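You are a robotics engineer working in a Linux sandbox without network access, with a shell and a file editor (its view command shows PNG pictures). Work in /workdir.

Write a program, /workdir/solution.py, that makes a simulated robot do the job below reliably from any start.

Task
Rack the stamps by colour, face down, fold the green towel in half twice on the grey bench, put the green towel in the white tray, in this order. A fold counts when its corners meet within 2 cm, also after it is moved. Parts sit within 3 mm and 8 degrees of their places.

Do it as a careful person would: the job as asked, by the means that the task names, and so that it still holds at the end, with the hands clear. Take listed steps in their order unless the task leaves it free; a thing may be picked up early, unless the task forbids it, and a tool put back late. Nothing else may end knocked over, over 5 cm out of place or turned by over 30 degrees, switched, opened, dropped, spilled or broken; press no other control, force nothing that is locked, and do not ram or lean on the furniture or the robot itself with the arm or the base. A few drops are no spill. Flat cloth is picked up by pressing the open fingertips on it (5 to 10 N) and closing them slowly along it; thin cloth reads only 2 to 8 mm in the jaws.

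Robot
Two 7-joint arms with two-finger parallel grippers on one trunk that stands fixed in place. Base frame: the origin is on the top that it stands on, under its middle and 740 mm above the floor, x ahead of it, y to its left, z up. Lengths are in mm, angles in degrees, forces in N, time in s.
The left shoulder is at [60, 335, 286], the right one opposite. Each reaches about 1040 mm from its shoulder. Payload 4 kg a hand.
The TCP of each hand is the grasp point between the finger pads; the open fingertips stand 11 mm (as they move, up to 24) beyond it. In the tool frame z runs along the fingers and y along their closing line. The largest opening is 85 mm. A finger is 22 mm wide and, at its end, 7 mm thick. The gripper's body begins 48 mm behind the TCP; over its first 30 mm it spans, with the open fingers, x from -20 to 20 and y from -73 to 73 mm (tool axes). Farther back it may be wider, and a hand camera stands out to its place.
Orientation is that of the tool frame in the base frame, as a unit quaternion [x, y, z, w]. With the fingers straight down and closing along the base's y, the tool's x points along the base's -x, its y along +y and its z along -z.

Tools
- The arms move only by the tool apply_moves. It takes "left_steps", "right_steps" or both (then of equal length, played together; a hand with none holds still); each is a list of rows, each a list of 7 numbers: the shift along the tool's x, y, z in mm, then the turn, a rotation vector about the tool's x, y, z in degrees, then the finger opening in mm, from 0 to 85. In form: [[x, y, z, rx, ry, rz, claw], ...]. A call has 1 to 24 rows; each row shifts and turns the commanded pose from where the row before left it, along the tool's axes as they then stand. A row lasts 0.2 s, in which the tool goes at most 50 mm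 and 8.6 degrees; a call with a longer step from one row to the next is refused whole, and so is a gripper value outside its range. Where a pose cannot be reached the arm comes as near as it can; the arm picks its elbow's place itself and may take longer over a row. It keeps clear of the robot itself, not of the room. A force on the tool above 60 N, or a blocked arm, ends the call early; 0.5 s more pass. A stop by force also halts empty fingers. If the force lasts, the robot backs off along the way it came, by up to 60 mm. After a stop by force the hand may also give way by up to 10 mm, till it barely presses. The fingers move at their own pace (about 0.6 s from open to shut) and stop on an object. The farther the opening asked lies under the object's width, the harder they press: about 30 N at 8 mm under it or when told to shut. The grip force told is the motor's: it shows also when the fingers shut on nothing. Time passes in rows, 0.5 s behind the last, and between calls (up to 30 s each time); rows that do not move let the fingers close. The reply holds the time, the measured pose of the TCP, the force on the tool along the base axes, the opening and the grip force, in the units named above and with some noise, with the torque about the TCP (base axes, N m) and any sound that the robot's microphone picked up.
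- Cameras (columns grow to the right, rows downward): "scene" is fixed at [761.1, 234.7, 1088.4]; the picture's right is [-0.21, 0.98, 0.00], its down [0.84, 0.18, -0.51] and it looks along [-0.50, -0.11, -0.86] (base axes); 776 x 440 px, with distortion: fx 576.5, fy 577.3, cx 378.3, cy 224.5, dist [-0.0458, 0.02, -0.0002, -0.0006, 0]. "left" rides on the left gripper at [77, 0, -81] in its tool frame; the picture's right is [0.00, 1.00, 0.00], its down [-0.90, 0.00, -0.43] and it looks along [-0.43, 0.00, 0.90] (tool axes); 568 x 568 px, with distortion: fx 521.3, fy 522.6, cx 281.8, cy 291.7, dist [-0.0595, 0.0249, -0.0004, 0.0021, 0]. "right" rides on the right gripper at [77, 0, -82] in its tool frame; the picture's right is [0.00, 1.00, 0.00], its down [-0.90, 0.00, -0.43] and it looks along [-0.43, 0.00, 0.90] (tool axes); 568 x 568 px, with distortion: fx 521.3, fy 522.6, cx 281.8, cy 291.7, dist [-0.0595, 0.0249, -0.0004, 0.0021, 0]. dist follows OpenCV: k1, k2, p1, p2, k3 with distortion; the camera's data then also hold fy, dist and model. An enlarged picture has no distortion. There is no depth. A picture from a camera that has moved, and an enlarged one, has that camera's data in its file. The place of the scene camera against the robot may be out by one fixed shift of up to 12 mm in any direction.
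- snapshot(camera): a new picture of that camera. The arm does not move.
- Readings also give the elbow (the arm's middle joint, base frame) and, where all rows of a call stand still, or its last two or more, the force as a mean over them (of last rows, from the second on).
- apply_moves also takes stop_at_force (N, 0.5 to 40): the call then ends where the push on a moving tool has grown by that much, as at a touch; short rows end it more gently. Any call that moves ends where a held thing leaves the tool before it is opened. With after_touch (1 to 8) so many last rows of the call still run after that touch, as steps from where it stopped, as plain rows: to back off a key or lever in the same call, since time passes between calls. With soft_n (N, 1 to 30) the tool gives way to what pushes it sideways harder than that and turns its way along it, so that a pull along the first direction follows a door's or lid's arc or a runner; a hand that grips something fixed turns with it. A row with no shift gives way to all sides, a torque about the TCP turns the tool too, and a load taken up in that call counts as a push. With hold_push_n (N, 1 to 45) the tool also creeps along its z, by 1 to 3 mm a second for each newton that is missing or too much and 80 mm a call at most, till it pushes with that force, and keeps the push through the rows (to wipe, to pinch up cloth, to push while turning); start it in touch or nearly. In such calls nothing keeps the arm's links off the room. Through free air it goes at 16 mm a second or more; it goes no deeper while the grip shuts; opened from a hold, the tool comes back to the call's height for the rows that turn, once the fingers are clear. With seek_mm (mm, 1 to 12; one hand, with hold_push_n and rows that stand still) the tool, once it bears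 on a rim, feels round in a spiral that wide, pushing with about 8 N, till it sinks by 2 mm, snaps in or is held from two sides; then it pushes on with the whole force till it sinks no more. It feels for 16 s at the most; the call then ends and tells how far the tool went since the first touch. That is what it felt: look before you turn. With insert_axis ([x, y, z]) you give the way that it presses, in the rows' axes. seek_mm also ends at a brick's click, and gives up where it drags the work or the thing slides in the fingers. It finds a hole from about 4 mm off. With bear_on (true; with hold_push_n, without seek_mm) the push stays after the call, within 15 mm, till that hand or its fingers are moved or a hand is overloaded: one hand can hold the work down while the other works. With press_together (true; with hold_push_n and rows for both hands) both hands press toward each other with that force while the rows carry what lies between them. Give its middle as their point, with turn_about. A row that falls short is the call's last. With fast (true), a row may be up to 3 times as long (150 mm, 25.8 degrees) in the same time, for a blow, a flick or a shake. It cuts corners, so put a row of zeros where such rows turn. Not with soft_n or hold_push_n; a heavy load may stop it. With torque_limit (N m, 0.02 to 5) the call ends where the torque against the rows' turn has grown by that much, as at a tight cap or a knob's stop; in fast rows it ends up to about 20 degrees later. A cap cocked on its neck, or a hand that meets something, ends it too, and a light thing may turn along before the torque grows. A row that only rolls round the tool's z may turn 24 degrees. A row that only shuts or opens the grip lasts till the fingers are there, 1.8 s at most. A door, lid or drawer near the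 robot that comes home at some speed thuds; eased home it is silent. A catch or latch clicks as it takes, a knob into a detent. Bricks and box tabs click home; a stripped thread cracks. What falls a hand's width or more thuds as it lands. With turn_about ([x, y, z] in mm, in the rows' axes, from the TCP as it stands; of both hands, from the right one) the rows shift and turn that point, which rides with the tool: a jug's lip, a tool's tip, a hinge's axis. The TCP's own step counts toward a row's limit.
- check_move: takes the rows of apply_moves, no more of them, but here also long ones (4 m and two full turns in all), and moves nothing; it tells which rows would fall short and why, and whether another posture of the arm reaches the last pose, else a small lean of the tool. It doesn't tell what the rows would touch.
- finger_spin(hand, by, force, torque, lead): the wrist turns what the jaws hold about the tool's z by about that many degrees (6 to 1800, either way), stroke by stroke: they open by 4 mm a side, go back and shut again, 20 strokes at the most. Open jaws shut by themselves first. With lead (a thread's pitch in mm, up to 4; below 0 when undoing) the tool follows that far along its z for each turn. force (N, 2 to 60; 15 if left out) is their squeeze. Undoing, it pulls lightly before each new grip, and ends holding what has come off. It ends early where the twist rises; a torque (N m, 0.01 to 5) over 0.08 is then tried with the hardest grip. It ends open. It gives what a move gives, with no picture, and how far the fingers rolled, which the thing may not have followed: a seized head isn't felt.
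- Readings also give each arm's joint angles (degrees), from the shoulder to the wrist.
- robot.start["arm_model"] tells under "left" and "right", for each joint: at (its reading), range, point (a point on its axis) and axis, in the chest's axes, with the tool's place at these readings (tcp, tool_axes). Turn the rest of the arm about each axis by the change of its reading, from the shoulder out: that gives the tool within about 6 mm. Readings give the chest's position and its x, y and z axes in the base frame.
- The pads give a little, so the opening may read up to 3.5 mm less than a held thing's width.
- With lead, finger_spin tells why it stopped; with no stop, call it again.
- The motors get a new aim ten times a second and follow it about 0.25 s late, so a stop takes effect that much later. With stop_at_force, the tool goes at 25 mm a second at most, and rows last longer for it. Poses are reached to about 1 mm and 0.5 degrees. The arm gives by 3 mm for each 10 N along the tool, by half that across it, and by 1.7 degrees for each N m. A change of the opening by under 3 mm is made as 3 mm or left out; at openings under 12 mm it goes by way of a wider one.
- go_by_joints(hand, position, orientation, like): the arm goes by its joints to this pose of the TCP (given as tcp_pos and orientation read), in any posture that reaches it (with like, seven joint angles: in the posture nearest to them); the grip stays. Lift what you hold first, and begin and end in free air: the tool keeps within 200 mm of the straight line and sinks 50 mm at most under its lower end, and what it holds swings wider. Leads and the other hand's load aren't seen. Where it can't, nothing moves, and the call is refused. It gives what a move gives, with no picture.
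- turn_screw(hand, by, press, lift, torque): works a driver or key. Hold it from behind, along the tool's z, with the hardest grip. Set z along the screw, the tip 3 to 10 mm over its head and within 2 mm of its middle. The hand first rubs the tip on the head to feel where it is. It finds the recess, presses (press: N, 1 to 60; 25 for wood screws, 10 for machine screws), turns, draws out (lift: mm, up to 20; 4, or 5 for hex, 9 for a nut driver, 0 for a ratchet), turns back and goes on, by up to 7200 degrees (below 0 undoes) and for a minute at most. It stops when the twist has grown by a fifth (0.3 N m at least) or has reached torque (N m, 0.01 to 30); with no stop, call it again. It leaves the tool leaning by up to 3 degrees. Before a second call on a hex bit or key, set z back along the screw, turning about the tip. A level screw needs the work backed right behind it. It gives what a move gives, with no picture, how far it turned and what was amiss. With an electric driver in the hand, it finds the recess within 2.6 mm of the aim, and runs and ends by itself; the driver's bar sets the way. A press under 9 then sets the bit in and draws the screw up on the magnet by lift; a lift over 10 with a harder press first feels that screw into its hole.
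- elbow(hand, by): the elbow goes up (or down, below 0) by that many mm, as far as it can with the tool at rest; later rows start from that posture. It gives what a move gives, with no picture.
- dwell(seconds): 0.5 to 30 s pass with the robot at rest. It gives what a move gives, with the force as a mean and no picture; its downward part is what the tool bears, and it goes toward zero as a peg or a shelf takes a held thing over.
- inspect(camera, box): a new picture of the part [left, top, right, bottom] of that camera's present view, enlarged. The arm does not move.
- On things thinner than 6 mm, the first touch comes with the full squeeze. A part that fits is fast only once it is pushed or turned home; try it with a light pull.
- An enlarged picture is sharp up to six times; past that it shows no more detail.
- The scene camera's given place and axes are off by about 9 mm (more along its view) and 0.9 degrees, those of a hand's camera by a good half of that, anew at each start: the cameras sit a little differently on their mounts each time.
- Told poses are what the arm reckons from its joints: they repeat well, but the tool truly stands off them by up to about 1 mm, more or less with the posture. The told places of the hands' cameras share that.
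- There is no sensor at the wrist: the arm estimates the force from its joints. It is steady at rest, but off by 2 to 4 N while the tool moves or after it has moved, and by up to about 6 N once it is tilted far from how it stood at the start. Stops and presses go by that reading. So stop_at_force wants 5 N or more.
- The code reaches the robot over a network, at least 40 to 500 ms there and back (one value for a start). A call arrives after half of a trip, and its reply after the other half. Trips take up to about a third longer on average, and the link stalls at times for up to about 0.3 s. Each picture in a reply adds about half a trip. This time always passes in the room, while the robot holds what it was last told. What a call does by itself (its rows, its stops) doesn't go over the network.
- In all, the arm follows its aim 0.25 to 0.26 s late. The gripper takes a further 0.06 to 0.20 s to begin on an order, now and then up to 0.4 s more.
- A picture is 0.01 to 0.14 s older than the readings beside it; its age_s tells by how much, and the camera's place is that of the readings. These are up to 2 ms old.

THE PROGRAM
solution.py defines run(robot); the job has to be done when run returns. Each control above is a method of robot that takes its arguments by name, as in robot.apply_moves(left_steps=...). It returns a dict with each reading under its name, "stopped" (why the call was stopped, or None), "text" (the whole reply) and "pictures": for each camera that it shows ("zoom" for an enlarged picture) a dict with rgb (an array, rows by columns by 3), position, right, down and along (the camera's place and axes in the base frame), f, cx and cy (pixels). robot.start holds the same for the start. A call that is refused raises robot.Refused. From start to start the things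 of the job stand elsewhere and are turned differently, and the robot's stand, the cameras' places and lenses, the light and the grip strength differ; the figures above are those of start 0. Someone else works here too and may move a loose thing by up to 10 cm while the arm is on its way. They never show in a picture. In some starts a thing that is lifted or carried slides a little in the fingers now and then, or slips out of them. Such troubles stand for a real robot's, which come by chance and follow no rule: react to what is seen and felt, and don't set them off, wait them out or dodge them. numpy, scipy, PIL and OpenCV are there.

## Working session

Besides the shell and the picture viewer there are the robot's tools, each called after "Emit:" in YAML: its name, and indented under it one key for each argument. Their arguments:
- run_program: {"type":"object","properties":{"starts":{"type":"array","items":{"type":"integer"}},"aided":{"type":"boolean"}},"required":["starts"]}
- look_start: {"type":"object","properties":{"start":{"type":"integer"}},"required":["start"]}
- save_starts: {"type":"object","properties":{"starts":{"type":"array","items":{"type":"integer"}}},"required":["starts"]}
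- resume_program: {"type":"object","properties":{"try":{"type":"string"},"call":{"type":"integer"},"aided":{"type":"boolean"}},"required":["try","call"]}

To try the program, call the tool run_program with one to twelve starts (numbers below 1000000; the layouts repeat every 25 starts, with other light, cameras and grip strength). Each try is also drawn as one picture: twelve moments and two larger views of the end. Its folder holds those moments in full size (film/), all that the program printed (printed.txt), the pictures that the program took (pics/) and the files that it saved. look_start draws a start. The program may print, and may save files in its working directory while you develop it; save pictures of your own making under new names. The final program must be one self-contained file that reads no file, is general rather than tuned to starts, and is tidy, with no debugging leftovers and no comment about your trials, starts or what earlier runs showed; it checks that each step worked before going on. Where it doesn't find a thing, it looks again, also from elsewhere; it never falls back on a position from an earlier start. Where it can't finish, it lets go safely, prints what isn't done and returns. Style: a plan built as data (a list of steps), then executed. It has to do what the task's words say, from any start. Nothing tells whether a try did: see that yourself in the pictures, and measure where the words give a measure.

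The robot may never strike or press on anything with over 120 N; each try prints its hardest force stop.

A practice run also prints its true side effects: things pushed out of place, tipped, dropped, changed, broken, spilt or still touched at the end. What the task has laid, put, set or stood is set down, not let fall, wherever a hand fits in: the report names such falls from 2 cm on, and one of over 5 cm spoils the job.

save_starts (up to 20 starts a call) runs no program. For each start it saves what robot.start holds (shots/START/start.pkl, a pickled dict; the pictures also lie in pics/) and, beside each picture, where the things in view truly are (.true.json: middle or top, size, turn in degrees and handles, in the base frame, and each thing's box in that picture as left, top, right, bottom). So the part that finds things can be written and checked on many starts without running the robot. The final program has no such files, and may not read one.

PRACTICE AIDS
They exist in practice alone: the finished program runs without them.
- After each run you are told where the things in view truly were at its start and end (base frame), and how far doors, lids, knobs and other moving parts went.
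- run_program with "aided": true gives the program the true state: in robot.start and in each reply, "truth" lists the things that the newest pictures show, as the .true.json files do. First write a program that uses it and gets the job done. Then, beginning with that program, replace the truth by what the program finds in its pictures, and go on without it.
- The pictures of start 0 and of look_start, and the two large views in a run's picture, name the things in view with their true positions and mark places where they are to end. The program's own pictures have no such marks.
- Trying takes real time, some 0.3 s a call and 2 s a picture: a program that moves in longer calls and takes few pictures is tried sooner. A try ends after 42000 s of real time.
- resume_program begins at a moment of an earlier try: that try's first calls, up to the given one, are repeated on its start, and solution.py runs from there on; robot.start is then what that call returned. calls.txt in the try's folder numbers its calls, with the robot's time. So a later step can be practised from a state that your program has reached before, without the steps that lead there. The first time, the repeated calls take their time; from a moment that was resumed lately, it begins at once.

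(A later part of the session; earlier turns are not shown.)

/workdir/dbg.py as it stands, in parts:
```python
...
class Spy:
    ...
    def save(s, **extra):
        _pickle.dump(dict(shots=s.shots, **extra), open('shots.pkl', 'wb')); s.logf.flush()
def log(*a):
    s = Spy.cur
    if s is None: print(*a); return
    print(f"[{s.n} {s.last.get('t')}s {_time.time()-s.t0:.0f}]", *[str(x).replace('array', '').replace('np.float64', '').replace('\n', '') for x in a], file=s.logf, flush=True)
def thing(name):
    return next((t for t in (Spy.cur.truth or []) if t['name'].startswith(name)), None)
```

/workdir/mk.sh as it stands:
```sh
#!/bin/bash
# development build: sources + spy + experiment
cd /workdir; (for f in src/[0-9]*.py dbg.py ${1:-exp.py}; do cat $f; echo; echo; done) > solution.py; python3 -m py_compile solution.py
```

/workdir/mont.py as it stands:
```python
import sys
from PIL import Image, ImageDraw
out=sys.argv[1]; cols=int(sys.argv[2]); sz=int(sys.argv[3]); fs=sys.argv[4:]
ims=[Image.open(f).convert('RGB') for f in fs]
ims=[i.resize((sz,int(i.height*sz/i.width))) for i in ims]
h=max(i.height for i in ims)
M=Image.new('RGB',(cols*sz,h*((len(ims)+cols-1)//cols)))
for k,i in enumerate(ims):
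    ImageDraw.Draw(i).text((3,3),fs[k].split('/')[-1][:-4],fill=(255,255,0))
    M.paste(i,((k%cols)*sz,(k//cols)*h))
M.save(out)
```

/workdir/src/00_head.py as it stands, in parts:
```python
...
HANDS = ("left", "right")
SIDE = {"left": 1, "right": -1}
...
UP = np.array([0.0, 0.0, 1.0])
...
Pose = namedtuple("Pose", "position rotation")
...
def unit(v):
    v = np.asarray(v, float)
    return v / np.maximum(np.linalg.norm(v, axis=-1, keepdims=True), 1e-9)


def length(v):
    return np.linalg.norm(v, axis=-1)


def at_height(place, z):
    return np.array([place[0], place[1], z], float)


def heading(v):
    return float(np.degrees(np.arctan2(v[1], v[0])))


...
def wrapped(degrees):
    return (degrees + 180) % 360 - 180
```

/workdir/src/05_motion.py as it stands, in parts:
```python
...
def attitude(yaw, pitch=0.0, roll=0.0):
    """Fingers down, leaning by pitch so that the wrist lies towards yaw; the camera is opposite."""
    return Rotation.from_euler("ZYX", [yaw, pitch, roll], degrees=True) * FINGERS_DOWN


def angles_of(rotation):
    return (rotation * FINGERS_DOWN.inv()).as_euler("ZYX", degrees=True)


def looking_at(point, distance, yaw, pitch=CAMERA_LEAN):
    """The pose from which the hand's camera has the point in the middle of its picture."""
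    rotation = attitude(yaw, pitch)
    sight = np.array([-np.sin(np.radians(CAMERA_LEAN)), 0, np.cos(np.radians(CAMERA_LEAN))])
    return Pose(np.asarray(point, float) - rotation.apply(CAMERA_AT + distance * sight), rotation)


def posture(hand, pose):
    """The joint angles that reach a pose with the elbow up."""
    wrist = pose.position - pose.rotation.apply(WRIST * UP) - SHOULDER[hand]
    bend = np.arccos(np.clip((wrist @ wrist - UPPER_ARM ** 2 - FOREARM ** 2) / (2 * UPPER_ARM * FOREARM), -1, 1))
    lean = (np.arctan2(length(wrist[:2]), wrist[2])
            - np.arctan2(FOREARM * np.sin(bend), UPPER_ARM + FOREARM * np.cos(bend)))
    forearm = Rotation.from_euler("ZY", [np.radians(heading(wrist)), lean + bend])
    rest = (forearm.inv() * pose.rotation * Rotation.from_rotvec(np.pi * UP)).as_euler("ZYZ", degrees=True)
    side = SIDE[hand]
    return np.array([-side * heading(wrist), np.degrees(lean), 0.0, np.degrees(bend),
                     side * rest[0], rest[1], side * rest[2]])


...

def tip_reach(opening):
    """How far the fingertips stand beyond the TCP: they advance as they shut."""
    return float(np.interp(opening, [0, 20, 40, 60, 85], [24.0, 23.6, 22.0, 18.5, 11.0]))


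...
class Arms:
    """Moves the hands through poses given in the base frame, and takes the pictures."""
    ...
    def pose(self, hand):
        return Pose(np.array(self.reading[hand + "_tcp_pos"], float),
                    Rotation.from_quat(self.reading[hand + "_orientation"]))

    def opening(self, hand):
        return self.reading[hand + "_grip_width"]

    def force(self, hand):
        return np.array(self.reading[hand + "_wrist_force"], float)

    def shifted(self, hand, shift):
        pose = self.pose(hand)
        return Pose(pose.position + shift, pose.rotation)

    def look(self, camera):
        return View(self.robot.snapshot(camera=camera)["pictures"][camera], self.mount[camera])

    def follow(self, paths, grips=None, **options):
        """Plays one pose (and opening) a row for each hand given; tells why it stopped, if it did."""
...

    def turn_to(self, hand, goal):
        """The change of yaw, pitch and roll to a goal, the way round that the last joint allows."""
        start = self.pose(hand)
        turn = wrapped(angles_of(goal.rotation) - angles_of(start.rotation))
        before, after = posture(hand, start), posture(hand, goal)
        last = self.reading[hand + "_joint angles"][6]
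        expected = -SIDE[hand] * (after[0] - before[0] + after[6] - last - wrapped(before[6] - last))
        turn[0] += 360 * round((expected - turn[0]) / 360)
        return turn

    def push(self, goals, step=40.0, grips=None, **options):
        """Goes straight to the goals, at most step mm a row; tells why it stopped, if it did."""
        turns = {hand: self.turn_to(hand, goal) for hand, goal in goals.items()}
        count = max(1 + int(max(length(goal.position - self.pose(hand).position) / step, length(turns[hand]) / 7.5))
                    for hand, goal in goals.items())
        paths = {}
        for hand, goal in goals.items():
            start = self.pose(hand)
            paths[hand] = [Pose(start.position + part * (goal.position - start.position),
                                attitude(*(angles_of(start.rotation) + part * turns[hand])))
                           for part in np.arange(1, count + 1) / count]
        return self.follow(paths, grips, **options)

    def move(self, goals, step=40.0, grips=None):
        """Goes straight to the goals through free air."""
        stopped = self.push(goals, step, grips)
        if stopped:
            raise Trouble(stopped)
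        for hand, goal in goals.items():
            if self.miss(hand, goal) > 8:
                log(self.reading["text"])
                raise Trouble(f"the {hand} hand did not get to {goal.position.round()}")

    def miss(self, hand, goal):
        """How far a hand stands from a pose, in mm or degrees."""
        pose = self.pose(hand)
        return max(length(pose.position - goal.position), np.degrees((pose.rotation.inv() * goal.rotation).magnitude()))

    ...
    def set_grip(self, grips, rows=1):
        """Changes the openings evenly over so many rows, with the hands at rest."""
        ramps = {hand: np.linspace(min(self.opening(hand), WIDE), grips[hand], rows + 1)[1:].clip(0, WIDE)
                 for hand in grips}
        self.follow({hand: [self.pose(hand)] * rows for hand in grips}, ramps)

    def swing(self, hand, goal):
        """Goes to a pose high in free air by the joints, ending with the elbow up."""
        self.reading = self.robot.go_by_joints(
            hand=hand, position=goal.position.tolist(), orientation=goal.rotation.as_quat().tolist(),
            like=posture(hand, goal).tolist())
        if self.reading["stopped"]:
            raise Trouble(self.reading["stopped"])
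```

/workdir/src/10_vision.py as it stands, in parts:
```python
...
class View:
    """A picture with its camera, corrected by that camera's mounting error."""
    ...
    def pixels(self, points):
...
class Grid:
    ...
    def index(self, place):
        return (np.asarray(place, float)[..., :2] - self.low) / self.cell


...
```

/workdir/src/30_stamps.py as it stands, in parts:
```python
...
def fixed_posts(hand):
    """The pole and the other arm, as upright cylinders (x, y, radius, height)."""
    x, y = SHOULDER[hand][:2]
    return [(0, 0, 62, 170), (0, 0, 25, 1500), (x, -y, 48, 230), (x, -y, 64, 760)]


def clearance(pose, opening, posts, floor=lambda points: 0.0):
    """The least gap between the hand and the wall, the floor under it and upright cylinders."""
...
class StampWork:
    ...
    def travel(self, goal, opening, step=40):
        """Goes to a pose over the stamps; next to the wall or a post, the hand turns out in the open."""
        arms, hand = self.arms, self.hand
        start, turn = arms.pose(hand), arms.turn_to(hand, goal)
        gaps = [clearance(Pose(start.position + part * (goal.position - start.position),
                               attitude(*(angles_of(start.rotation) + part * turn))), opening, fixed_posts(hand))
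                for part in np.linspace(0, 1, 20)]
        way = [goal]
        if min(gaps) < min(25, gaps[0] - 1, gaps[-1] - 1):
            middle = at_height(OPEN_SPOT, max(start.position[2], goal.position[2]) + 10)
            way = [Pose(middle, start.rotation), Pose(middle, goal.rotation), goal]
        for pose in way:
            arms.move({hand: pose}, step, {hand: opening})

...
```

Emit:
run_program:
  starts: [2,9,13]
  aided: true

```text
start 2: the program ran to its end; ended at 282 s after 190 calls; force stops 0; side effects: none; picture: runs/007_start2/film.png
truly, at the start (base frame, mm): red clay stamp middle [369.0, -4.0, 25.0], turned -71.0 degrees; orange clay stamp middle [207.0, -249.0, 25.0], turned -179.0 degrees; yellow clay stamp middle [292.0, -328.0, 25.0], turned 81.0 degrees; green clay stamp middle [294.0, -65.0, 25.0], turned 174.0 degrees; blue clay stamp middle [223.0, -165.0, 25.0], turned 61.0 degrees; purple clay stamp middle [262.0, -270.0, 25.0], turned 137.0 degrees; pink clay stamp middle [315.0, -395.0, 25.0], turned 68.0 degrees; white clay stamp middle [346.0, -259.0, 25.0], turned -18.0 degrees; black clay stamp middle [242.0, -42.0, 25.0], turned -14.0 degrees; green towel middle [132.0, 188.0, 20.0], its own corners [[221.0, 278.0, 1.0], [135.0, 227.0, 1.0], [-5.0, 208.0, 1.0], [129.0, 86.0, 1.0]], 26% lying open; towel tray top [250.0, 510.0, 4.0], turned 90.0 degrees
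truly, at the end (base frame, mm): red clay stamp middle [96.0, -214.0, 33.0], turned -131.0 degrees; orange clay stamp middle [97.0, -170.0, 33.0], turned -165.0 degrees; yellow clay stamp middle [96.0, -127.0, 33.0], turned 96.0 degrees; green clay stamp middle [140.0, -213.0, 33.0], turned -65.0 degrees; blue clay stamp middle [140.0, -171.0, 33.0], turned 61.0 degrees; purple clay stamp middle [139.0, -126.0, 33.0], turned 122.0 degrees; pink clay stamp middle [184.0, -214.0, 33.0], turned -54.0 degrees; white clay stamp middle [184.0, -170.0, 33.0], turned -49.0 degrees; black clay stamp middle [184.0, -125.0, 33.0], turned 0.0 degrees; green towel middle [132.0, 188.0, 20.0], its own corners [[221.0, 278.0, 1.0], [135.0, 227.0, 1.0], [-5.0, 208.0, 1.0], [129.0, 86.0, 1.0]], 26% lying open; towel tray top [250.0, 510.0, 4.0], turned 90.0 degrees

start 9: the program ran to its end; ended at 277 s after 179 calls; force stops 0; side effects: none; picture: runs/007_start9/film.png
truly, at the start (base frame, mm): red clay stamp middle [332.0, 25.0, 25.0], turned 160.0 degrees; orange clay stamp middle [249.0, -235.0, 25.0], turned -136.0 degrees; yellow clay stamp middle [356.0, -112.0, 25.0], turned -110.0 degrees; green clay stamp middle [219.0, -13.0, 25.0], turned 124.0 degrees; blue clay stamp middle [248.0, -94.0, 25.0], turned 84.0 degrees; purple clay stamp middle [294.0, -176.0, 25.0], turned -26.0 degrees; pink clay stamp middle [411.0, -188.0, 25.0], turned 112.0 degrees; white clay stamp middle [240.0, -182.0, 25.0], turned 115.0 degrees; black clay stamp middle [361.0, 83.0, 25.0], turned 168.0 degrees; green towel middle [166.0, 168.0, 19.0], its own corners [[277.0, 230.0, 1.0], [161.0, 210.0, 2.0], [15.0, 207.0, 1.0], [135.0, 27.0, 1.0]], 35%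 lying open; grey bench top [100.0, 150.0, 0.0], turned 90.0 degrees; towel tray top [250.0, 510.0, 4.0], turned 90.0 degrees; white tray middle [250.0, 510.0, 15.0], turned 90.0 degrees
truly, at the end (base frame, mm): red clay stamp middle [95.0, -214.0, 33.0], turned -154.0 degrees; orange clay stamp middle [96.0, -171.0, 33.0], turned -142.0 degrees; yellow clay stamp middle [96.0, -125.0, 33.0], turned -108.0 degrees; green clay stamp middle [141.0, -214.0, 33.0], turned -131.0 degrees; blue clay stamp middle [141.0, -170.0, 33.0], turned 104.0 degrees; purple clay stamp middle [140.0, -125.0, 33.0], turned -31.0 degrees; pink clay stamp middle [184.0, -215.0, 33.0], turned 112.0 degrees; white clay stamp middle [184.0, -169.0, 33.0], turned 115.0 degrees; black clay stamp middle [184.0, -125.0, 33.0], turned 168.0 degrees; green towel middle [166.0, 168.0, 19.0], its own corners [[277.0, 230.0, 1.0], [161.0, 210.0, 2.0], [15.0, 207.0, 1.0], [135.0, 27.0, 1.0]], 35% lying open; grey bench top [100.0, 150.0, 0.0], turned 90.0 degrees; towel tray top [250.0, 510.0, 4.0], turned 90.0 degrees

start 13: the program ran to its end; ended at 277 s after 179 calls; force stops 0; side effects: none; picture: runs/007_start13/film.png
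truly, at the start (base frame, mm): red clay stamp middle [337.0, -38.0, 25.0], turned -29.0 degrees; orange clay stamp middle [75.0, -256.0, 25.0], turned -54.0 degrees; yellow clay stamp middle [268.0, -307.0, 25.0], turned 21.0 degrees; green clay stamp middle [229.0, -112.0, 25.0], turned -45.0 degrees; blue clay stamp middle [226.0, -226.0, 25.0], turned 64.0 degrees; purple clay stamp middle [323.0, -157.0, 25.0], turned 66.0 degrees; pink clay stamp middle [367.0, -250.0, 25.0], turned 57.0 degrees; white clay stamp middle [240.0, -163.0, 25.0], turned 125.0 degrees; black clay stamp middle [240.0, 18.0, 25.0], turned -5.0 degrees; green towel middle [179.0, 123.0, 20.0], its own corners [[291.0, 185.0, 1.0], [193.0, 156.0, 1.0], [12.0, 123.0, 1.0], [120.0, 16.0, 1.0]], 27% lying open; grey bench top [100.0, 150.0, 0.0], turned 90.0 degrees; towel tray top [250.0, 510.0, 4.0], turned 90.0 degrees
truly, at the end (base frame, mm): red clay stamp middle [97.0, -214.0, 33.0], turned 16.0 degrees; orange clay stamp middle [96.0, -170.0, 33.0], turned 79.0 degrees; yellow clay stamp middle [96.0, -127.0, 33.0], turned 20.0 degrees; green clay stamp middle [140.0, -214.0, 33.0], turned 59.0 degrees; blue clay stamp middle [139.0, -170.0, 33.0], turned 78.0 degrees; purple clay stamp middle [140.0, -127.0, 33.0], turned 51.0 degrees; pink clay stamp middle [184.0, -214.0, 33.0], turned 12.0 degrees; white clay stamp middle [184.0, -170.0, 33.0], turned 125.0 degrees; black clay stamp middle [183.0, -125.0, 33.0], turned 85.0 degrees; green towel middle [179.0, 123.0, 20.0], its own corners [[291.0, 185.0, 1.0], [193.0, 156.0, 1.0], [12.0, 123.0, 1.0], [120.0, 16.0, 1.0]], 27% lying open; grey bench top [100.0, 150.0, 0.0], turned 90.0 degrees; towel tray top [250.0,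 510.0, 4.0], turned 90.0 degrees
```

```bash
cd /workdir; for s in 2 9 13; do grep -h "TROUBLE\|seek\|sound\|mount" runs/007_start$s/log.txt | cut -c1-130; grep -h "true" runs/007_start$s/log.txt | cut -d' ' -f5- | tr '\n' ' '; echo; done
cat > exp2.py <<'EOF'
def towel():
    t = thing("green towel"); log("towel", t and (t["own_corners"], t["lies_open"], t["top_z"])); return t
def zoomat(robot, cam, view, P, half):
    u = view.pixels(np.array(P, float)); r = view.focal[0] * half / length(np.array(P) - view.origin); H, W = view.rgb.shape[:2]
    return robot.inspect(camera=cam, box=[int(max(0, u[0] - r)), int(max(0, u[1] - r)), int(min(W, u[0] + r)), int(min(H, u[1] + r))])
def begin(robot):
    robot = Spy(robot); arms = Arms(robot); arms.reading = robot.dwell(seconds=0.5)
    for h in HANDS: arms.grip[h] = 0 if arms.reading[h + "_finger_force"] > 5 else min(85, arms.opening(h))
    return robot, arms
def pinch(arms, h, P, yaw, opening=40, pitch=0, force=7):
    R = attitude(yaw, pitch); tip = tip_reach(opening)
    low = lambda z: Pose(at_height(P, z + 11 * abs(np.sin(np.radians(pitch)))) - R.apply(UP * tip), R)
    arms.move({h: low(110)}, grips={h: opening}); arms.move({h: low(8)}, 20)
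    arms.follow({h: [arms.pose(h)] * 6}, hold_push_n=force); log("press", arms.pose(h).position - low(0).position, arms.force(h))
    arms.follow({h: [arms.pose(h)] * 10}, {h: np.r_[np.linspace(opening, 0, 9)[1:], 0, 0]}, hold_push_n=force); log("shut", arms.pose(h).position - low(0).position, arms.force(h), arms.opening(h))
EOF
cp exp2.py explib2.py
cat > exp2.py <<'EOF'
def run(robot):
    robot, arms = begin(robot)
    try:
        arms.move({"left": looking_at([170, 150, 0], 400, 150, 20)}, grips={"left": 85}); arms.look("left"); t = towel()
        c = np.array(t["own_corners"][0]); mid = np.array(t["centre"]); d = unit(at_height(mid - c, 0))
        arms.move({"left": looking_at(c + 40 * d, 220, 150, 20)}); arms.look("left")
        pinch(arms, "left", c + 18 * d, heading(d)); arms.look("left"); towel()
        sc = View(robot.snapshot(camera="scene")["pictures"]["scene"])
        for z in (150, 300, 450, 550):
            arms.move({"left": Pose(np.array([280, 150, z]), arms.pose("left").rotation)}, 20)
            zoomat(robot, "scene", sc, [280, 150, z / 2], 280); towel(); log(arms.opening("left"), arms.force("left"))
    finally:
        robot.save(mount=arms.mount)
EOF
./mk.sh "explib2.py exp2.py"
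```

```text
[18 26.3s 26] mount [-1.26 -2.55 -2.3  -0.04  0.83 -0.4 ] holes [ 139.88 -169.73   29.79] ['black stamp', 'blue stamp', 'green sta
(([ 0.67, -0.71, -0.29]), 0) 22.1 (([ 1.03, -0.06,  0.61]), 1) 21.6 (([-0.68, -0.75,  0.11]), 0) 22.1 (([0.74, 0.21, 0.01]), 1) 22.1 (([0.27, 1.06, 0.5 ]), 0) 22.1 (([ 0.62, -0.56,  0.21]), 0) 22.1 (([ 0.34, -0.61,  0.9 ]), 0) 22.1 (([-0.63, -0.48,  0.3 ]), 0) 22.1 (([ 0.12, -1.06, -3.57]), 1) 21.6 
[18 35.2s 34] mount [ 2.9  12.11  7.87  0.15 -0.83  0.1 ] holes [ 139.63 -169.01   28.99] ['black stamp', 'green stamp', 'blue sta
(([-0.97,  0.26,  1.31]), 0) 22.0 (([ 0.31, -0.56,  0.91]), 0) 22.0 (([ 0.59, -0.97, -0.49]), 0) 21.5 (([ 0.58, -0.41,  1.8 ]), 0) 21.5 (([ 1.63, -0.41,  1.7 ]), 0) 21.5 (([ 0.8 , -0.45, -1.09]), 0) 21.5 (([ 0.09, -0.17,  1.41]), 0) 22.0 (([-0.1 ,  0.23,  0.98]), 0) 21.5 (([ 0.1 , -0.5 ,  1.01]), 0) 22.0 
[18 28.0s 26] mount [ 3.77 -0.55 -0.61 -0.02  0.33 -0.08] holes [ 139.62 -170.43   29.78] ['black stamp', 'blue stamp', 'green sta
(([0.67, 0.38, 0.32]), 0) 21.6 (([-1.13,  0.39,  0.62]), 0) 22.0 (([-0.11,  0.6 ,  1.01]), 1) 22.0 (([-1.15,  1.2 , -1.18]), 0) 21.6 (([ 0.46, -0.33,  0.22]), 0) 22.0 (([-0.56, -0.8 ,  0.42]), 0) 21.6 (([-0.54,  0.55,  0.52]), 0) 22.0 (([ 0.15,  0.43, -0.18]), 0) 22.0 (([ 0.12, -0.66,  0.42]), 0) 22.0 
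```

Emit:
resume_program:
  try: "runs/007_start13"
  call: 179
  aided: true

```text
start 13: the program crashed; ended at 282 s after 4 calls; force stops 0; side effects: none; picture: runs/008_start13/film.png
truly, at the start (base frame, mm): red clay stamp middle [337.0, -38.0, 25.0], turned -29.0 degrees; orange clay stamp middle [75.0, -256.0, 25.0], turned -54.0 degrees; yellow clay stamp middle [268.0, -307.0, 25.0], turned 21.0 degrees; green clay stamp middle [229.0, -112.0, 25.0], turned -45.0 degrees; blue clay stamp middle [226.0, -226.0, 25.0], turned 64.0 degrees; purple clay stamp middle [323.0, -157.0, 25.0], turned 66.0 degrees; pink clay stamp middle [367.0, -250.0, 25.0], turned 57.0 degrees; white clay stamp middle [240.0, -163.0, 25.0], turned 125.0 degrees; black clay stamp middle [240.0, 18.0, 25.0], turned -5.0 degrees; green towel middle [179.0, 123.0, 20.0], its own corners [[291.0, 185.0, 1.0], [193.0, 156.0, 1.0], [12.0, 123.0, 1.0], [120.0, 16.0, 1.0]], 27% lying open; grey bench top [100.0, 150.0, 0.0], turned 90.0 degrees; towel tray top [250.0, 510.0, 4.0], turned 90.0 degrees
truly, at the end (base frame, mm): red clay stamp middle [97.0, -214.0, 33.0], turned 16.0 degrees; orange clay stamp middle [96.0, -170.0, 33.0], turned 79.0 degrees; yellow clay stamp middle [96.0, -127.0, 33.0], turned 20.0 degrees; green clay stamp middle [140.0, -214.0, 33.0], turned 59.0 degrees; blue clay stamp middle [139.0, -170.0, 33.0], turned 78.0 degrees; purple clay stamp middle [140.0, -127.0, 33.0], turned 51.0 degrees; pink clay stamp middle [184.0, -214.0, 33.0], turned 12.0 degrees; white clay stamp middle [184.0, -170.0, 33.0], turned 125.0 degrees; black clay stamp middle [183.0, -125.0, 33.0], turned 85.0 degrees; green towel middle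 [179.0, 123.0, 20.0], its own corners [[291.0, 185.0, 1.0], [193.0, 156.0, 1.0], [12.0, 123.0, 1.0], [120.0, 16.0, 1.0]], 27% lying open; grey bench top [100.0, 150.0, 0.0], turned 90.0 degrees; towel tray top [250.0, 510.0, 4.0], turned 90.0 degrees; white tray middle [250.0, 510.0, 15.0], turned 90.0 degrees
Traceback (most recent call last):
  File "solution.py", line 668, in run
    arms.move({"left": looking_at(c + 40 * d, 220, 150, 20)}); arms.look("left")
    ~~~~~~~~~^^^^^^^^^^^^^^^^^^^^^^^^^^^^^^^^^^^^^^^^^^^^^^^^
  File "solution.py", line 185, in move
    raise Trouble(f"the {hand} hand did not get to {goal.position.round()}")
<run_path>.Trouble: the left hand did not get to [236. 177. 118.]
```

```bash
cd /workdir; cat > exp2.py <<'EOF'
def run(robot):
    robot, arms = begin(robot)
    try:
        arms.move({"left": Pose(np.array([330., -50, 330]), attitude(130))}, grips={"left": 85})
        arms.move({"left": Pose(np.array([300., 560, 330]), attitude(200))})
        arms.swing("right", Pose(np.array([380., -100, 400]), attitude(-90)))
        arms.move({"right": looking_at([190, 150, 0], 400, -90, 20)}); arms.look("right"); t = towel()
        c = np.array(t["own_corners"][0]); mid = np.array(t["centre"]); d = unit(at_height(mid - c, 0))
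        arms.move({"right": looking_at(c + 40 * d, 220, -90, 20)}); arms.look("right")
        pinch(arms, "right", c + 18 * d, heading(d)); arms.look("right"); towel()
        sc = View(robot.snapshot(camera="scene")["pictures"]["scene"])
        for z in (150, 300, 450, 520):
            arms.move({"right": Pose(np.array([280, 120, z]), arms.pose("right").rotation)}, 20)
            zoomat(robot, "scene", sc, [280, 120, z / 2], 280); towel(); log(arms.opening("right"), arms.force("right"))
    except Trouble as e:
        log("TROUBLE", e)
    finally:
        robot.save(mount=arms.mount)
EOF
./mk.sh "explib2.py exp2.py"
cat > show.sh <<'EOF'
#!/bin/bash
# show.sh [cols] [size] [run]: log and montage of the newest run
cd /workdir; R=${3:-$(ls -d runs/*_start* | tail -1)}; echo $R; grep -v "^chest\|^left_\|^right_" $R/log.txt | sed 's/\.0\b//g' | cut -c1-230; python3 mont.py view/a.png ${1:-4} ${2:-420} $(ls $R/pics/*.png | grep -v "/000_")
EOF
chmod +x show.sh
```

```text
(no output)
```

Emit:
resume_program:
  try: "runs/007_start13"
  call: 179
  aided: true

```text
start 13: the program ran to its end; ended at 311 s after 21 calls; force stops 0; side effects: clay towel is still touched; picture: runs/009_start13/film.png
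truly, at the start (base frame, mm): red clay stamp middle [337.0, -38.0, 25.0], turned -29.0 degrees; orange clay stamp middle [75.0, -256.0, 25.0], turned -54.0 degrees; yellow clay stamp middle [268.0, -307.0, 25.0], turned 21.0 degrees; green clay stamp middle [229.0, -112.0, 25.0], turned -45.0 degrees; blue clay stamp middle [226.0, -226.0, 25.0], turned 64.0 degrees; purple clay stamp middle [323.0, -157.0, 25.0], turned 66.0 degrees; pink clay stamp middle [367.0, -250.0, 25.0], turned 57.0 degrees; white clay stamp middle [240.0, -163.0, 25.0], turned 125.0 degrees; black clay stamp middle [240.0, 18.0, 25.0], turned -5.0 degrees; green towel middle [179.0, 123.0, 20.0], its own corners [[291.0, 185.0, 1.0], [193.0, 156.0, 1.0], [12.0, 123.0, 1.0], [120.0, 16.0, 1.0]], 27% lying open; grey bench top [100.0, 150.0, 0.0], turned 90.0 degrees; towel tray top [250.0, 510.0, 4.0], turned 90.0 degrees
truly, at the end (base frame, mm): red clay stamp middle [97.0, -214.0, 33.0], turned 16.0 degrees; orange clay stamp middle [96.0, -170.0, 33.0], turned 79.0 degrees; yellow clay stamp middle [96.0, -127.0, 33.0], turned 20.0 degrees; green clay stamp middle [140.0, -214.0, 33.0], turned 59.0 degrees; blue clay stamp middle [139.0, -170.0, 33.0], turned 78.0 degrees; purple clay stamp middle [140.0, -127.0, 33.0], turned 51.0 degrees; pink clay stamp middle [184.0, -214.0, 33.0], turned 12.0 degrees; white clay stamp middle [184.0, -170.0, 33.0], turned 125.0 degrees; black clay stamp middle [183.0, -125.0, 33.0], turned 85.0 degrees; green towel middle [248.0, 105.0, 270.0], its own corners [[284.0, 123.0, 446.0], [267.0, 66.0, 248.0], [246.0, 107.0, 41.0], [310.0, 137.0, 147.0]], 8% lying open; grey bench top [100.0, 150.0, 0.0], turned 90.0 degrees; towel tray top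 [250.0, 510.0, 4.0], turned 90.0 degrees; white tray middle [250.0, 510.0, 15.0], turned 90.0 degrees
```

```bash
cd /workdir; ./show.sh 4 480
```

```text
runs/009_start13
[6 289.5s 9] towel ([[291, 185, 1], [193, 156, 1], [12, 123, 1], [120, 16, 1]], 0.27, 63)
[11 298.3s 20] press [-0.25  0.22  1.1 ] [ 0.6 -1.   5.1]
[12 301.7s 33] shut [1.55 1.82 7.1 ] [2.7 0.1 7.3] 6.4
[13 301.7s 34] towel ([[285, 191, 0], [194, 158, 1], [12, 123, 1], [120, 15, 1]], 0.27, 56)
[16 304.1s 45] towel ([[283, 122, 114], [235, 149, 1], [12, 123, 1], [120, 15, 1]], 0.27, 150)
[16 304.1s 45] 3.6 [ 0.5 -0.5 -0.4]
[18 306.4s 55] towel ([[284, 123, 268], [209, 22, 91], [58, 132, 5], [274, 55, 1]], 0.21, 302)
[18 306.4s 55] 3.6 [ 2.5 -1.4 -0.8]
[20 308.8s 63] towel ([[284, 123, 418], [182, 63, 229], [254, 80, 13], [267, 188, 123]], 0.08, 448)
[20 308.8s 63] 3.6 [ 0.6 -0.6 -0.6]
[21 310.9s 70] t: 310.9left_tcp_pos: [299.1, 560.3, 331.6]left_orientation: [0.985, 0.172, 0, -0.002]left_wrist_force: [-0.6, 0.5, -0.8]left_torque: [0.04, -0.08, -0.04]left_grip_width: 85.2left_finger_force: 0.0left_joint angles:
[21 310.9s 70] TROUBLE the right hand did not get to [280 120 520]
```

View /workdir/view/a.png

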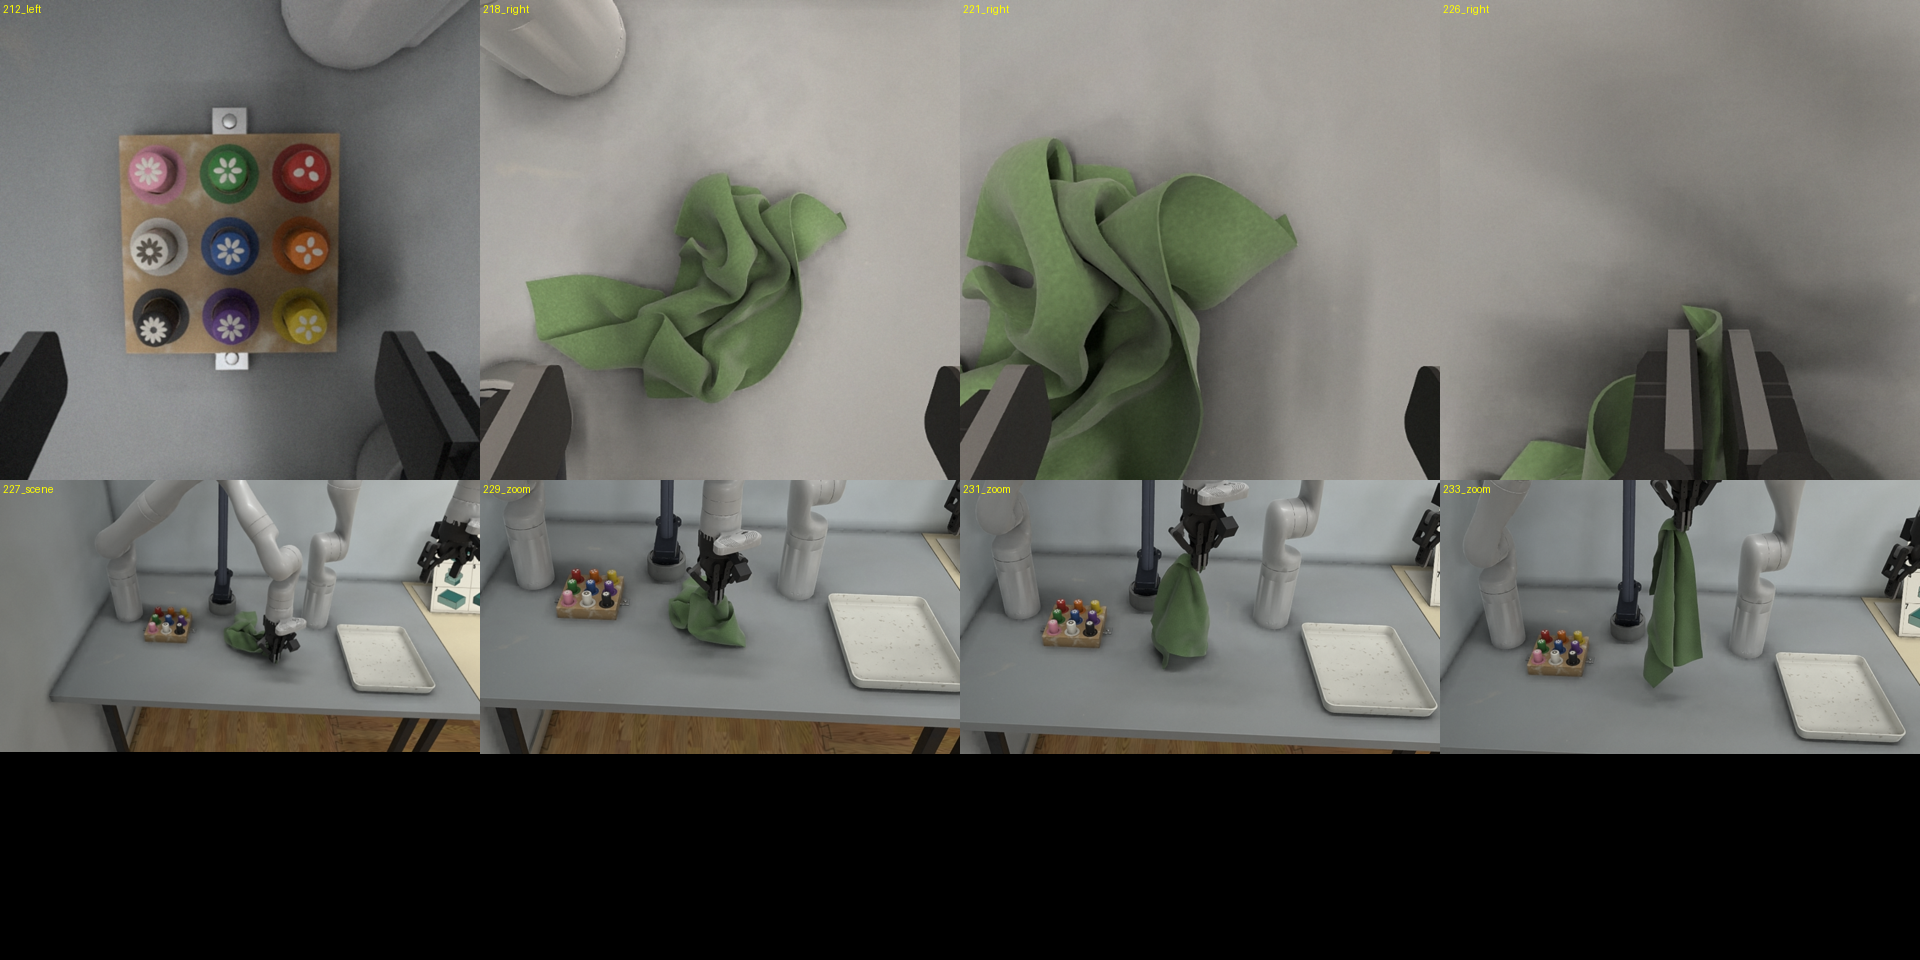

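```bash
cd /workdir; tail -4 runs/009_start13/calls.txt
cat > exp2.py <<'EOF'
def run(robot):
    robot, arms = begin(robot)
    P = lambda x, y, z, *a: Pose(np.array([x, y, z], float), attitude(*a))
    try:
        sc = View(robot.snapshot(camera="scene")["pictures"]["scene"]); log(angles_of(arms.pose("right").rotation))
        arms.move({"right": P(330, 230, 470, -100, 45)}, 20)
        zoomat(robot, "scene", sc, [330, 230, 230], 280); towel()
        arms.move({"right": P(330, -140, 70, -90, 10)}, 20)
        arms.move({"right": P(330, -220, 50, -90, 0)}, 20)
        arms.move({"left": looking_at([330, 70, 0], 380, 90, 20)}); arms.look("left"); t = towel()
        c = np.array(t["own_corners"][2]); d = unit(at_height(arms.pose("right").position - c, 0))
        pinch(arms, "left", c + 22 * d, heading(-d)); arms.look("left")
        L = length(arms.pose("left").position - arms.pose("right").position) - 5; log(L)
        arms.move({"left": P(250, 75 + L / 2, 270, 90), "right": P(250, 75 - L / 2, 270, -90)}, 20)
        zoomat(robot, "scene", sc, [250, 75, 150], 280); towel(); log(arms.force("left"), arms.force("right"))
        arms.move({"left": P(160, 50 + L / 2, 260, 90), "right": P(160, 50 - L / 2, 260, -90)}, 20)
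        arms.move({"left": P(400, 50 + L / 2, 40, 90), "right": P(400, 50 - L / 2, 40, -90)}, 20)
        arms.set_grip({"left": 50}, 3); arms.move({"left": arms.shifted("left", 100 * UP)})
        arms.move({"left": looking_at([300, 70, 0], 380, 90, 20)}, grips={"left": 85}); arms.look("left"); t = towel()
        zoomat(robot, "scene", sc, [280, 75, 0], 280)
    except Trouble as e:
        log("TROUBLE", e)
    finally:
        robot.save(mount=arms.mount)
EOF
./mk.sh "explib2.py exp2.py"
```

```text
197 306.6 s inspect
198 308.8 s apply_moves
199 308.9 s inspect
200 310.9 s apply_moves
```

Emit:
resume_program:
  try: "runs/009_start13"
  call: 199
  aided: true

```text
start 13: the program ran to its end; ended at 355 s after 23 calls; force stops 0; side effects: clay towel is still touched; picture: runs/010_start13/film.png
truly, at the start (base frame, mm): red clay stamp middle [337.0, -38.0, 25.0], turned -29.0 degrees; orange clay stamp middle [75.0, -256.0, 25.0], turned -54.0 degrees; yellow clay stamp middle [268.0, -307.0, 25.0], turned 21.0 degrees; green clay stamp middle [229.0, -112.0, 25.0], turned -45.0 degrees; blue clay stamp middle [226.0, -226.0, 25.0], turned 64.0 degrees; purple clay stamp middle [323.0, -157.0, 25.0], turned 66.0 degrees; pink clay stamp middle [367.0, -250.0, 25.0], turned 57.0 degrees; white clay stamp middle [240.0, -163.0, 25.0], turned 125.0 degrees; black clay stamp middle [240.0, 18.0, 25.0], turned -5.0 degrees; green towel middle [179.0, 123.0, 20.0], its own corners [[291.0, 185.0, 1.0], [193.0, 156.0, 1.0], [12.0, 123.0, 1.0], [120.0, 16.0, 1.0]], 27% lying open; grey bench top [100.0, 150.0, 0.0], turned 90.0 degrees; towel tray top [250.0, 510.0, 4.0], turned 90.0 degrees
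truly, at the end (base frame, mm): yellow clay stamp middle [96.0, -127.0, 33.0], turned 20.0 degrees; purple clay stamp middle [140.0, -127.0, 33.0], turned 51.0 degrees; black clay stamp middle [183.0, -125.0, 33.0], turned 85.0 degrees; green towel middle [342.0, 12.0, 8.0], its own corners [[400.0, -118.0, 7.0], [325.0, -25.0, 2.0], [422.0, 237.0, 7.0], [179.0, 79.0, 1.0]], 43% lying open; grey bench top [100.0, 150.0, 0.0], turned 90.0 degrees; towel tray top [250.0, 510.0, 4.0], turned 90.0 degrees
```

```bash
cd /workdir; ./show.sh 4 480
```

```text
runs/010_start13
[2 310.1s 5] [-151.15    0.03   -0.11]
[4 312.9s 19] towel ([[335, 254, 449], [369, 188, 218], [335, 224, 9], [352, 296, 120]], 0.09, 474)
[9 325.9s 87] towel ([[330, -218, 19], [379, -108, 3], [336, 144, 1], [268, 28, 20]], 0.33, 47)
[12 331.8s 117] press [ 1.17 -0.2   1.5 ] [-1.6 -0.2  8.3]
[13 339.6s 163] shut [ 0.97 -0.7   4.  ] [-1.4  0.7  7.5] 3.2
[14 339.6s 164] 337.0340772496215
[16 344.1s 190] towel ([[252, -93, 238], [287, 6, 82], [250, 265, 245], [214, 98, 25]], 0.21, 266)
[16 344.1s 190] [-0.2 -0.4  0.1] [ 2.4 -0.9  0.2]
[22 355.0s 246] towel ([[400, -118, 7], [325, -25, 2], [422, 237, 7], [179, 79, 1]], 0.43, 37)
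```

View /workdir/view/a.png

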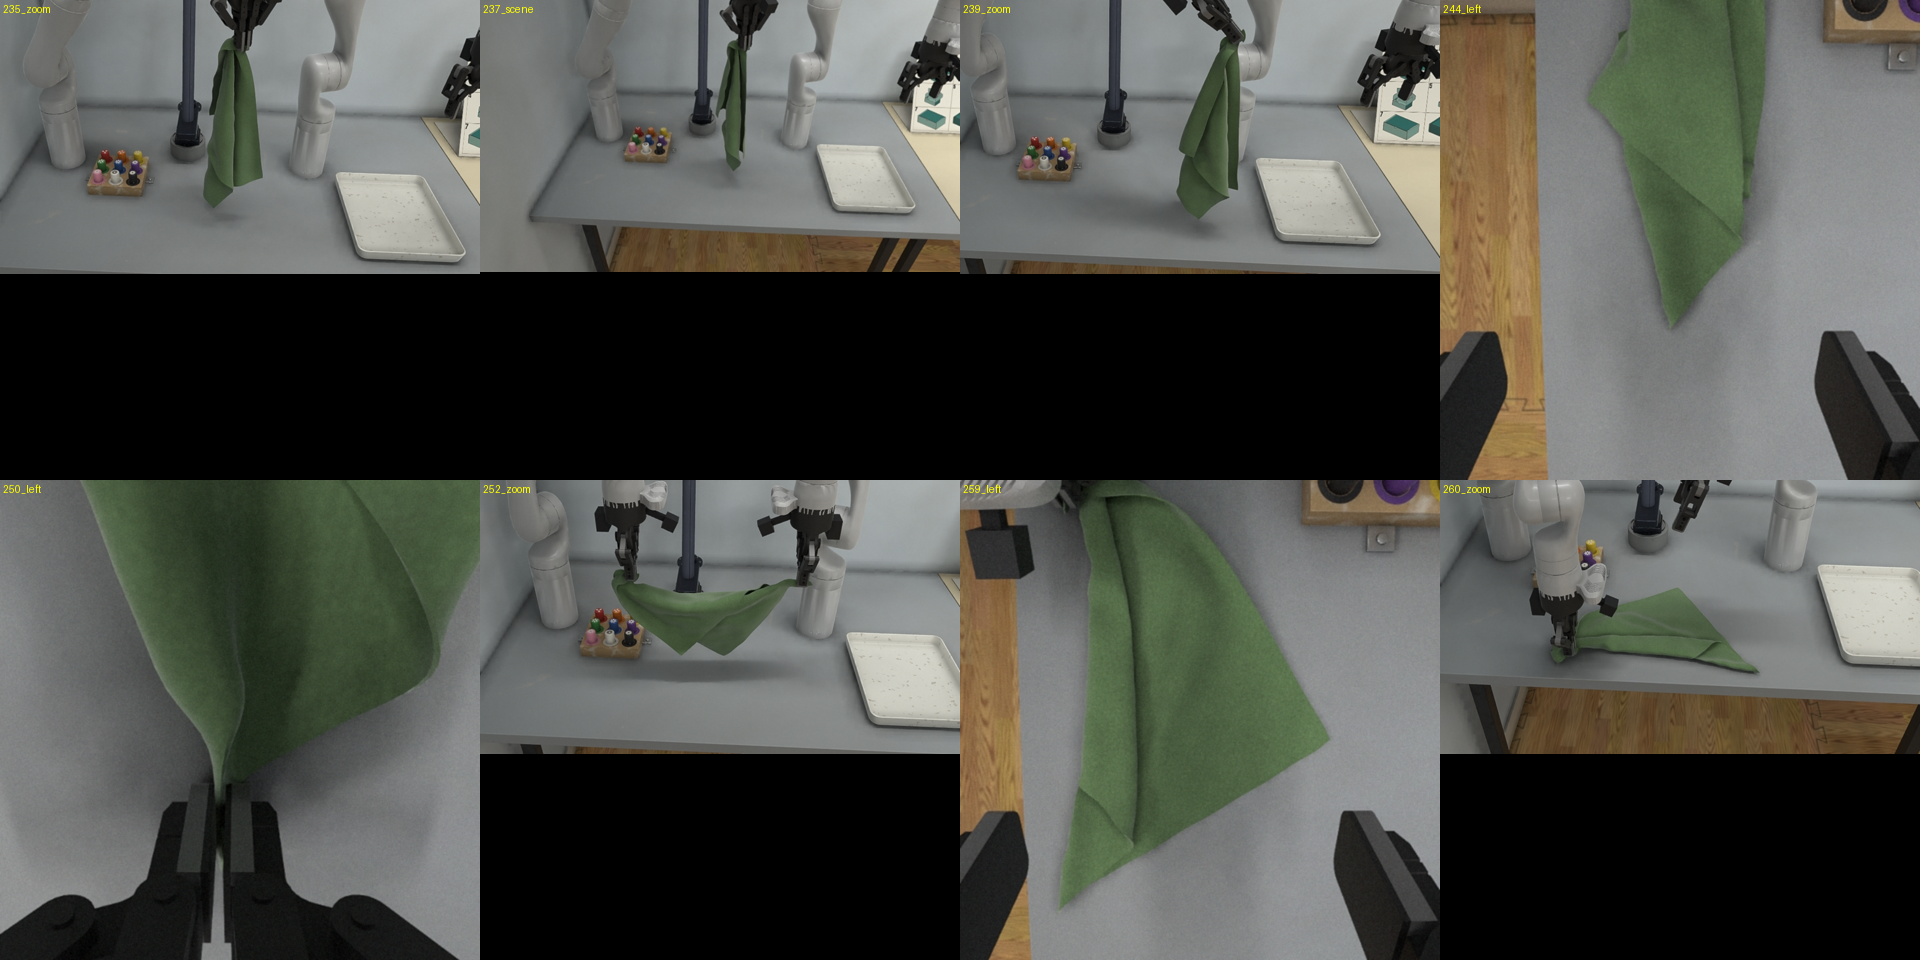

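```bash
cd /workdir; tail -1 runs/010_start13/calls.txt
python3 - <<'EOF'
s=open('src/05_motion.py').read()
a=s.index("    def turn_to(self"); b=s.index("    def move(self")
s=s[:a]+'''    def turn_to(self, hand, goal):
        """The change of yaw, pitch and roll to a goal, the way round that the last joint allows."""
        return turn_between(hand, self.pose(hand), goal, self.reading[hand + "_joint angles"][6])

    def push(self, goals, step=40.0, grips=None, **options):
        """Goes straight from goal to goal (a pose or a list of them for each hand), at most step mm a row.

        Tells why it stopped, if it did."""
        ways = {hand: [goal] if isinstance(goal, Pose) else list(goal) for hand, goal in goals.items()}
        paths = {hand: [] for hand in ways}
        for ends in zip(*ways.values()):
            legs = [(path[-1], end, turn_between(hand, path[-1], end)) if path
                    else (self.pose(hand), end, self.turn_to(hand, end))
                    for (hand, path), end in zip(paths.items(), ends)]
            count = 1 + int(max(max(length(b.position - a.position) / step, length(turn) / 7.2) for a, b, turn in legs))
            for path, leg in zip(paths.values(), legs):
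                path += [between(*leg, part / count) for part in range(1, count + 1)]
        return self.follow(paths, grips, **options)

'''+s[b:]
s=s.replace('''        for hand, goal in goals.items():
            if self.miss(hand, goal) > 8:
                log(self.reading["text"])
''','''        for hand, goal in goals.items():
            goal = goal if isinstance(goal, Pose) else goal[-1]
            if self.miss(hand, goal) > 8:
                log(self.pose(hand).position, self.reading[hand + "_joint angles"], self.reading["text"].split("chest axes")[1][60:])
''')
s=s.replace('''def tip_reach(''','''def turn_between(hand, start, goal, last_joint=None):
    """The change of yaw, pitch and roll between two poses, the way round that the last joint allows."""
    turn = wrapped(angles_of(goal.rotation) - angles_of(start.rotation))
    before, after = posture(hand, start), posture(hand, goal)
    if last_joint is not None:
        before[6] = last_joint + wrapped(before[6] - last_joint)
    expected = -SIDE[hand] * (after - before)[[0, 6]].sum()
    turn[0] += 360 * round((expected - turn[0]) / 360)
    return turn


def between(start, goal, turn, part):
    return Pose(start.position + part * (goal.position - start.position),
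                attitude(*(angles_of(start.rotation) + part * turn)))


def tip_reach(''')
s=s.replace('''    side = SIDE[hand]
    return np.array([-side''','''    if abs(rest[0]) > 100:
        rest = [wrapped(rest[0] + 180), -rest[1], wrapped(rest[2] + 180)]
    side = SIDE[hand]
    return np.array([-side''')
open('src/05_motion.py','w').write(s)
s=open('src/30_stamps.py').read()
a=s.index("        gaps = [clearance(Pose(start"); b=s.index("        way = [goal]")
s=s[:a]+"        gaps = [clearance(between(start, goal, turn, part), opening, fixed_posts(hand)) for part in np.linspace(0, 1, 20)]\n"+s[b:]
open('src/30_stamps.py','w').write(s)
EOF
cat >> explib2.py <<'EOF'
def T(p, yaw, pitch=0, roll=0, opening=0):
    R = attitude(yaw, pitch, roll)
    return Pose(np.array(p, float) + UP * 11 * abs(np.sin(np.radians(pitch))) - R.apply(UP * tip_reach(opening)), R)
def pinch2(arms, spots, opening=36, force=7, hover=90):
    low = lambda h, z: T(at_height(spots[h][0], z), *spots[h][1:], opening=opening)
    arms.move({h: [low(h, hover), low(h, 25), low(h, 4)] for h in spots}, grips={h: opening for h in spots})
    ramp = np.r_[[opening] * 3, np.arange(opening - 8, 11, -8), 0]
    arms.follow({h: [arms.pose(h)] * len(ramp) for h in spots}, {h: ramp for h in spots}, hold_push_n=force)
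    for h in spots: log("shut", h, arms.pose(h).position - low(h, 0).position, arms.force(h), arms.opening(h))
def overhead(arms, at=(280, 70)):
    arms.move({"left": T((380, 430, 250), 180), "right": looking_at([*at, 0], 430, -90, 20)}, grips={"left": 85, "right": 85}); v = arms.look("right"); return v, towel()
EOF
cat > exp2.py <<'EOF'
def run(robot):
    robot, arms = begin(robot)
    try:
        sc = View(robot.snapshot(camera="scene")["pictures"]["scene"]); t = towel()
        arms.set_grip({"right": 50}); arms.move({"right": arms.shifted("right", 100 * UP)})
        a, b = np.array(t["own_corners"][3]), np.array(t["own_corners"][2]); e = unit(at_height(b - a, 0)); n = np.cross(e, UP); th = heading(e)
        pinch2(arms, {"left": (b - 18 * e + 10 * n, th), "right": (a + 14 * e + 10 * n, th - 180)})
        L = length(b - a) - 32
        pair = lambda pts, roll=0: {h: [T((x, 70 + SIDE[h] * L / 2, z), 90 * SIDE[h]) for x, z in pts] for h in HANDS}
        arms.move({h: arms.shifted(h, 150 * UP) for h in HANDS}, 30)
        arms.move(pair([(230, 320)]), 30); zoomat(robot, "scene", sc, [250, 75, 150], 280); towel(); log(arms.opening("left"), arms.opening("right"), arms.force("left"), arms.force("right"))
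        arms.move(pair([(110, 310)]), 20)
        arms.move(pair([(330, 60), (415, 12)]), 20); zoomat(robot, "scene", sc, [280, 75, 0], 250); towel()
        arms.set_grip({h: 36 for h in HANDS}); arms.move({h: arms.shifted(h, 100 * UP) for h in HANDS}, 25)
        overhead(arms)
    except Trouble as e:
        log("TROUBLE", e)
    finally:
        robot.save(mount=arms.mount)
EOF
./mk.sh "explib2.py exp2.py"
```

```text
222 355.3 s inspect
```

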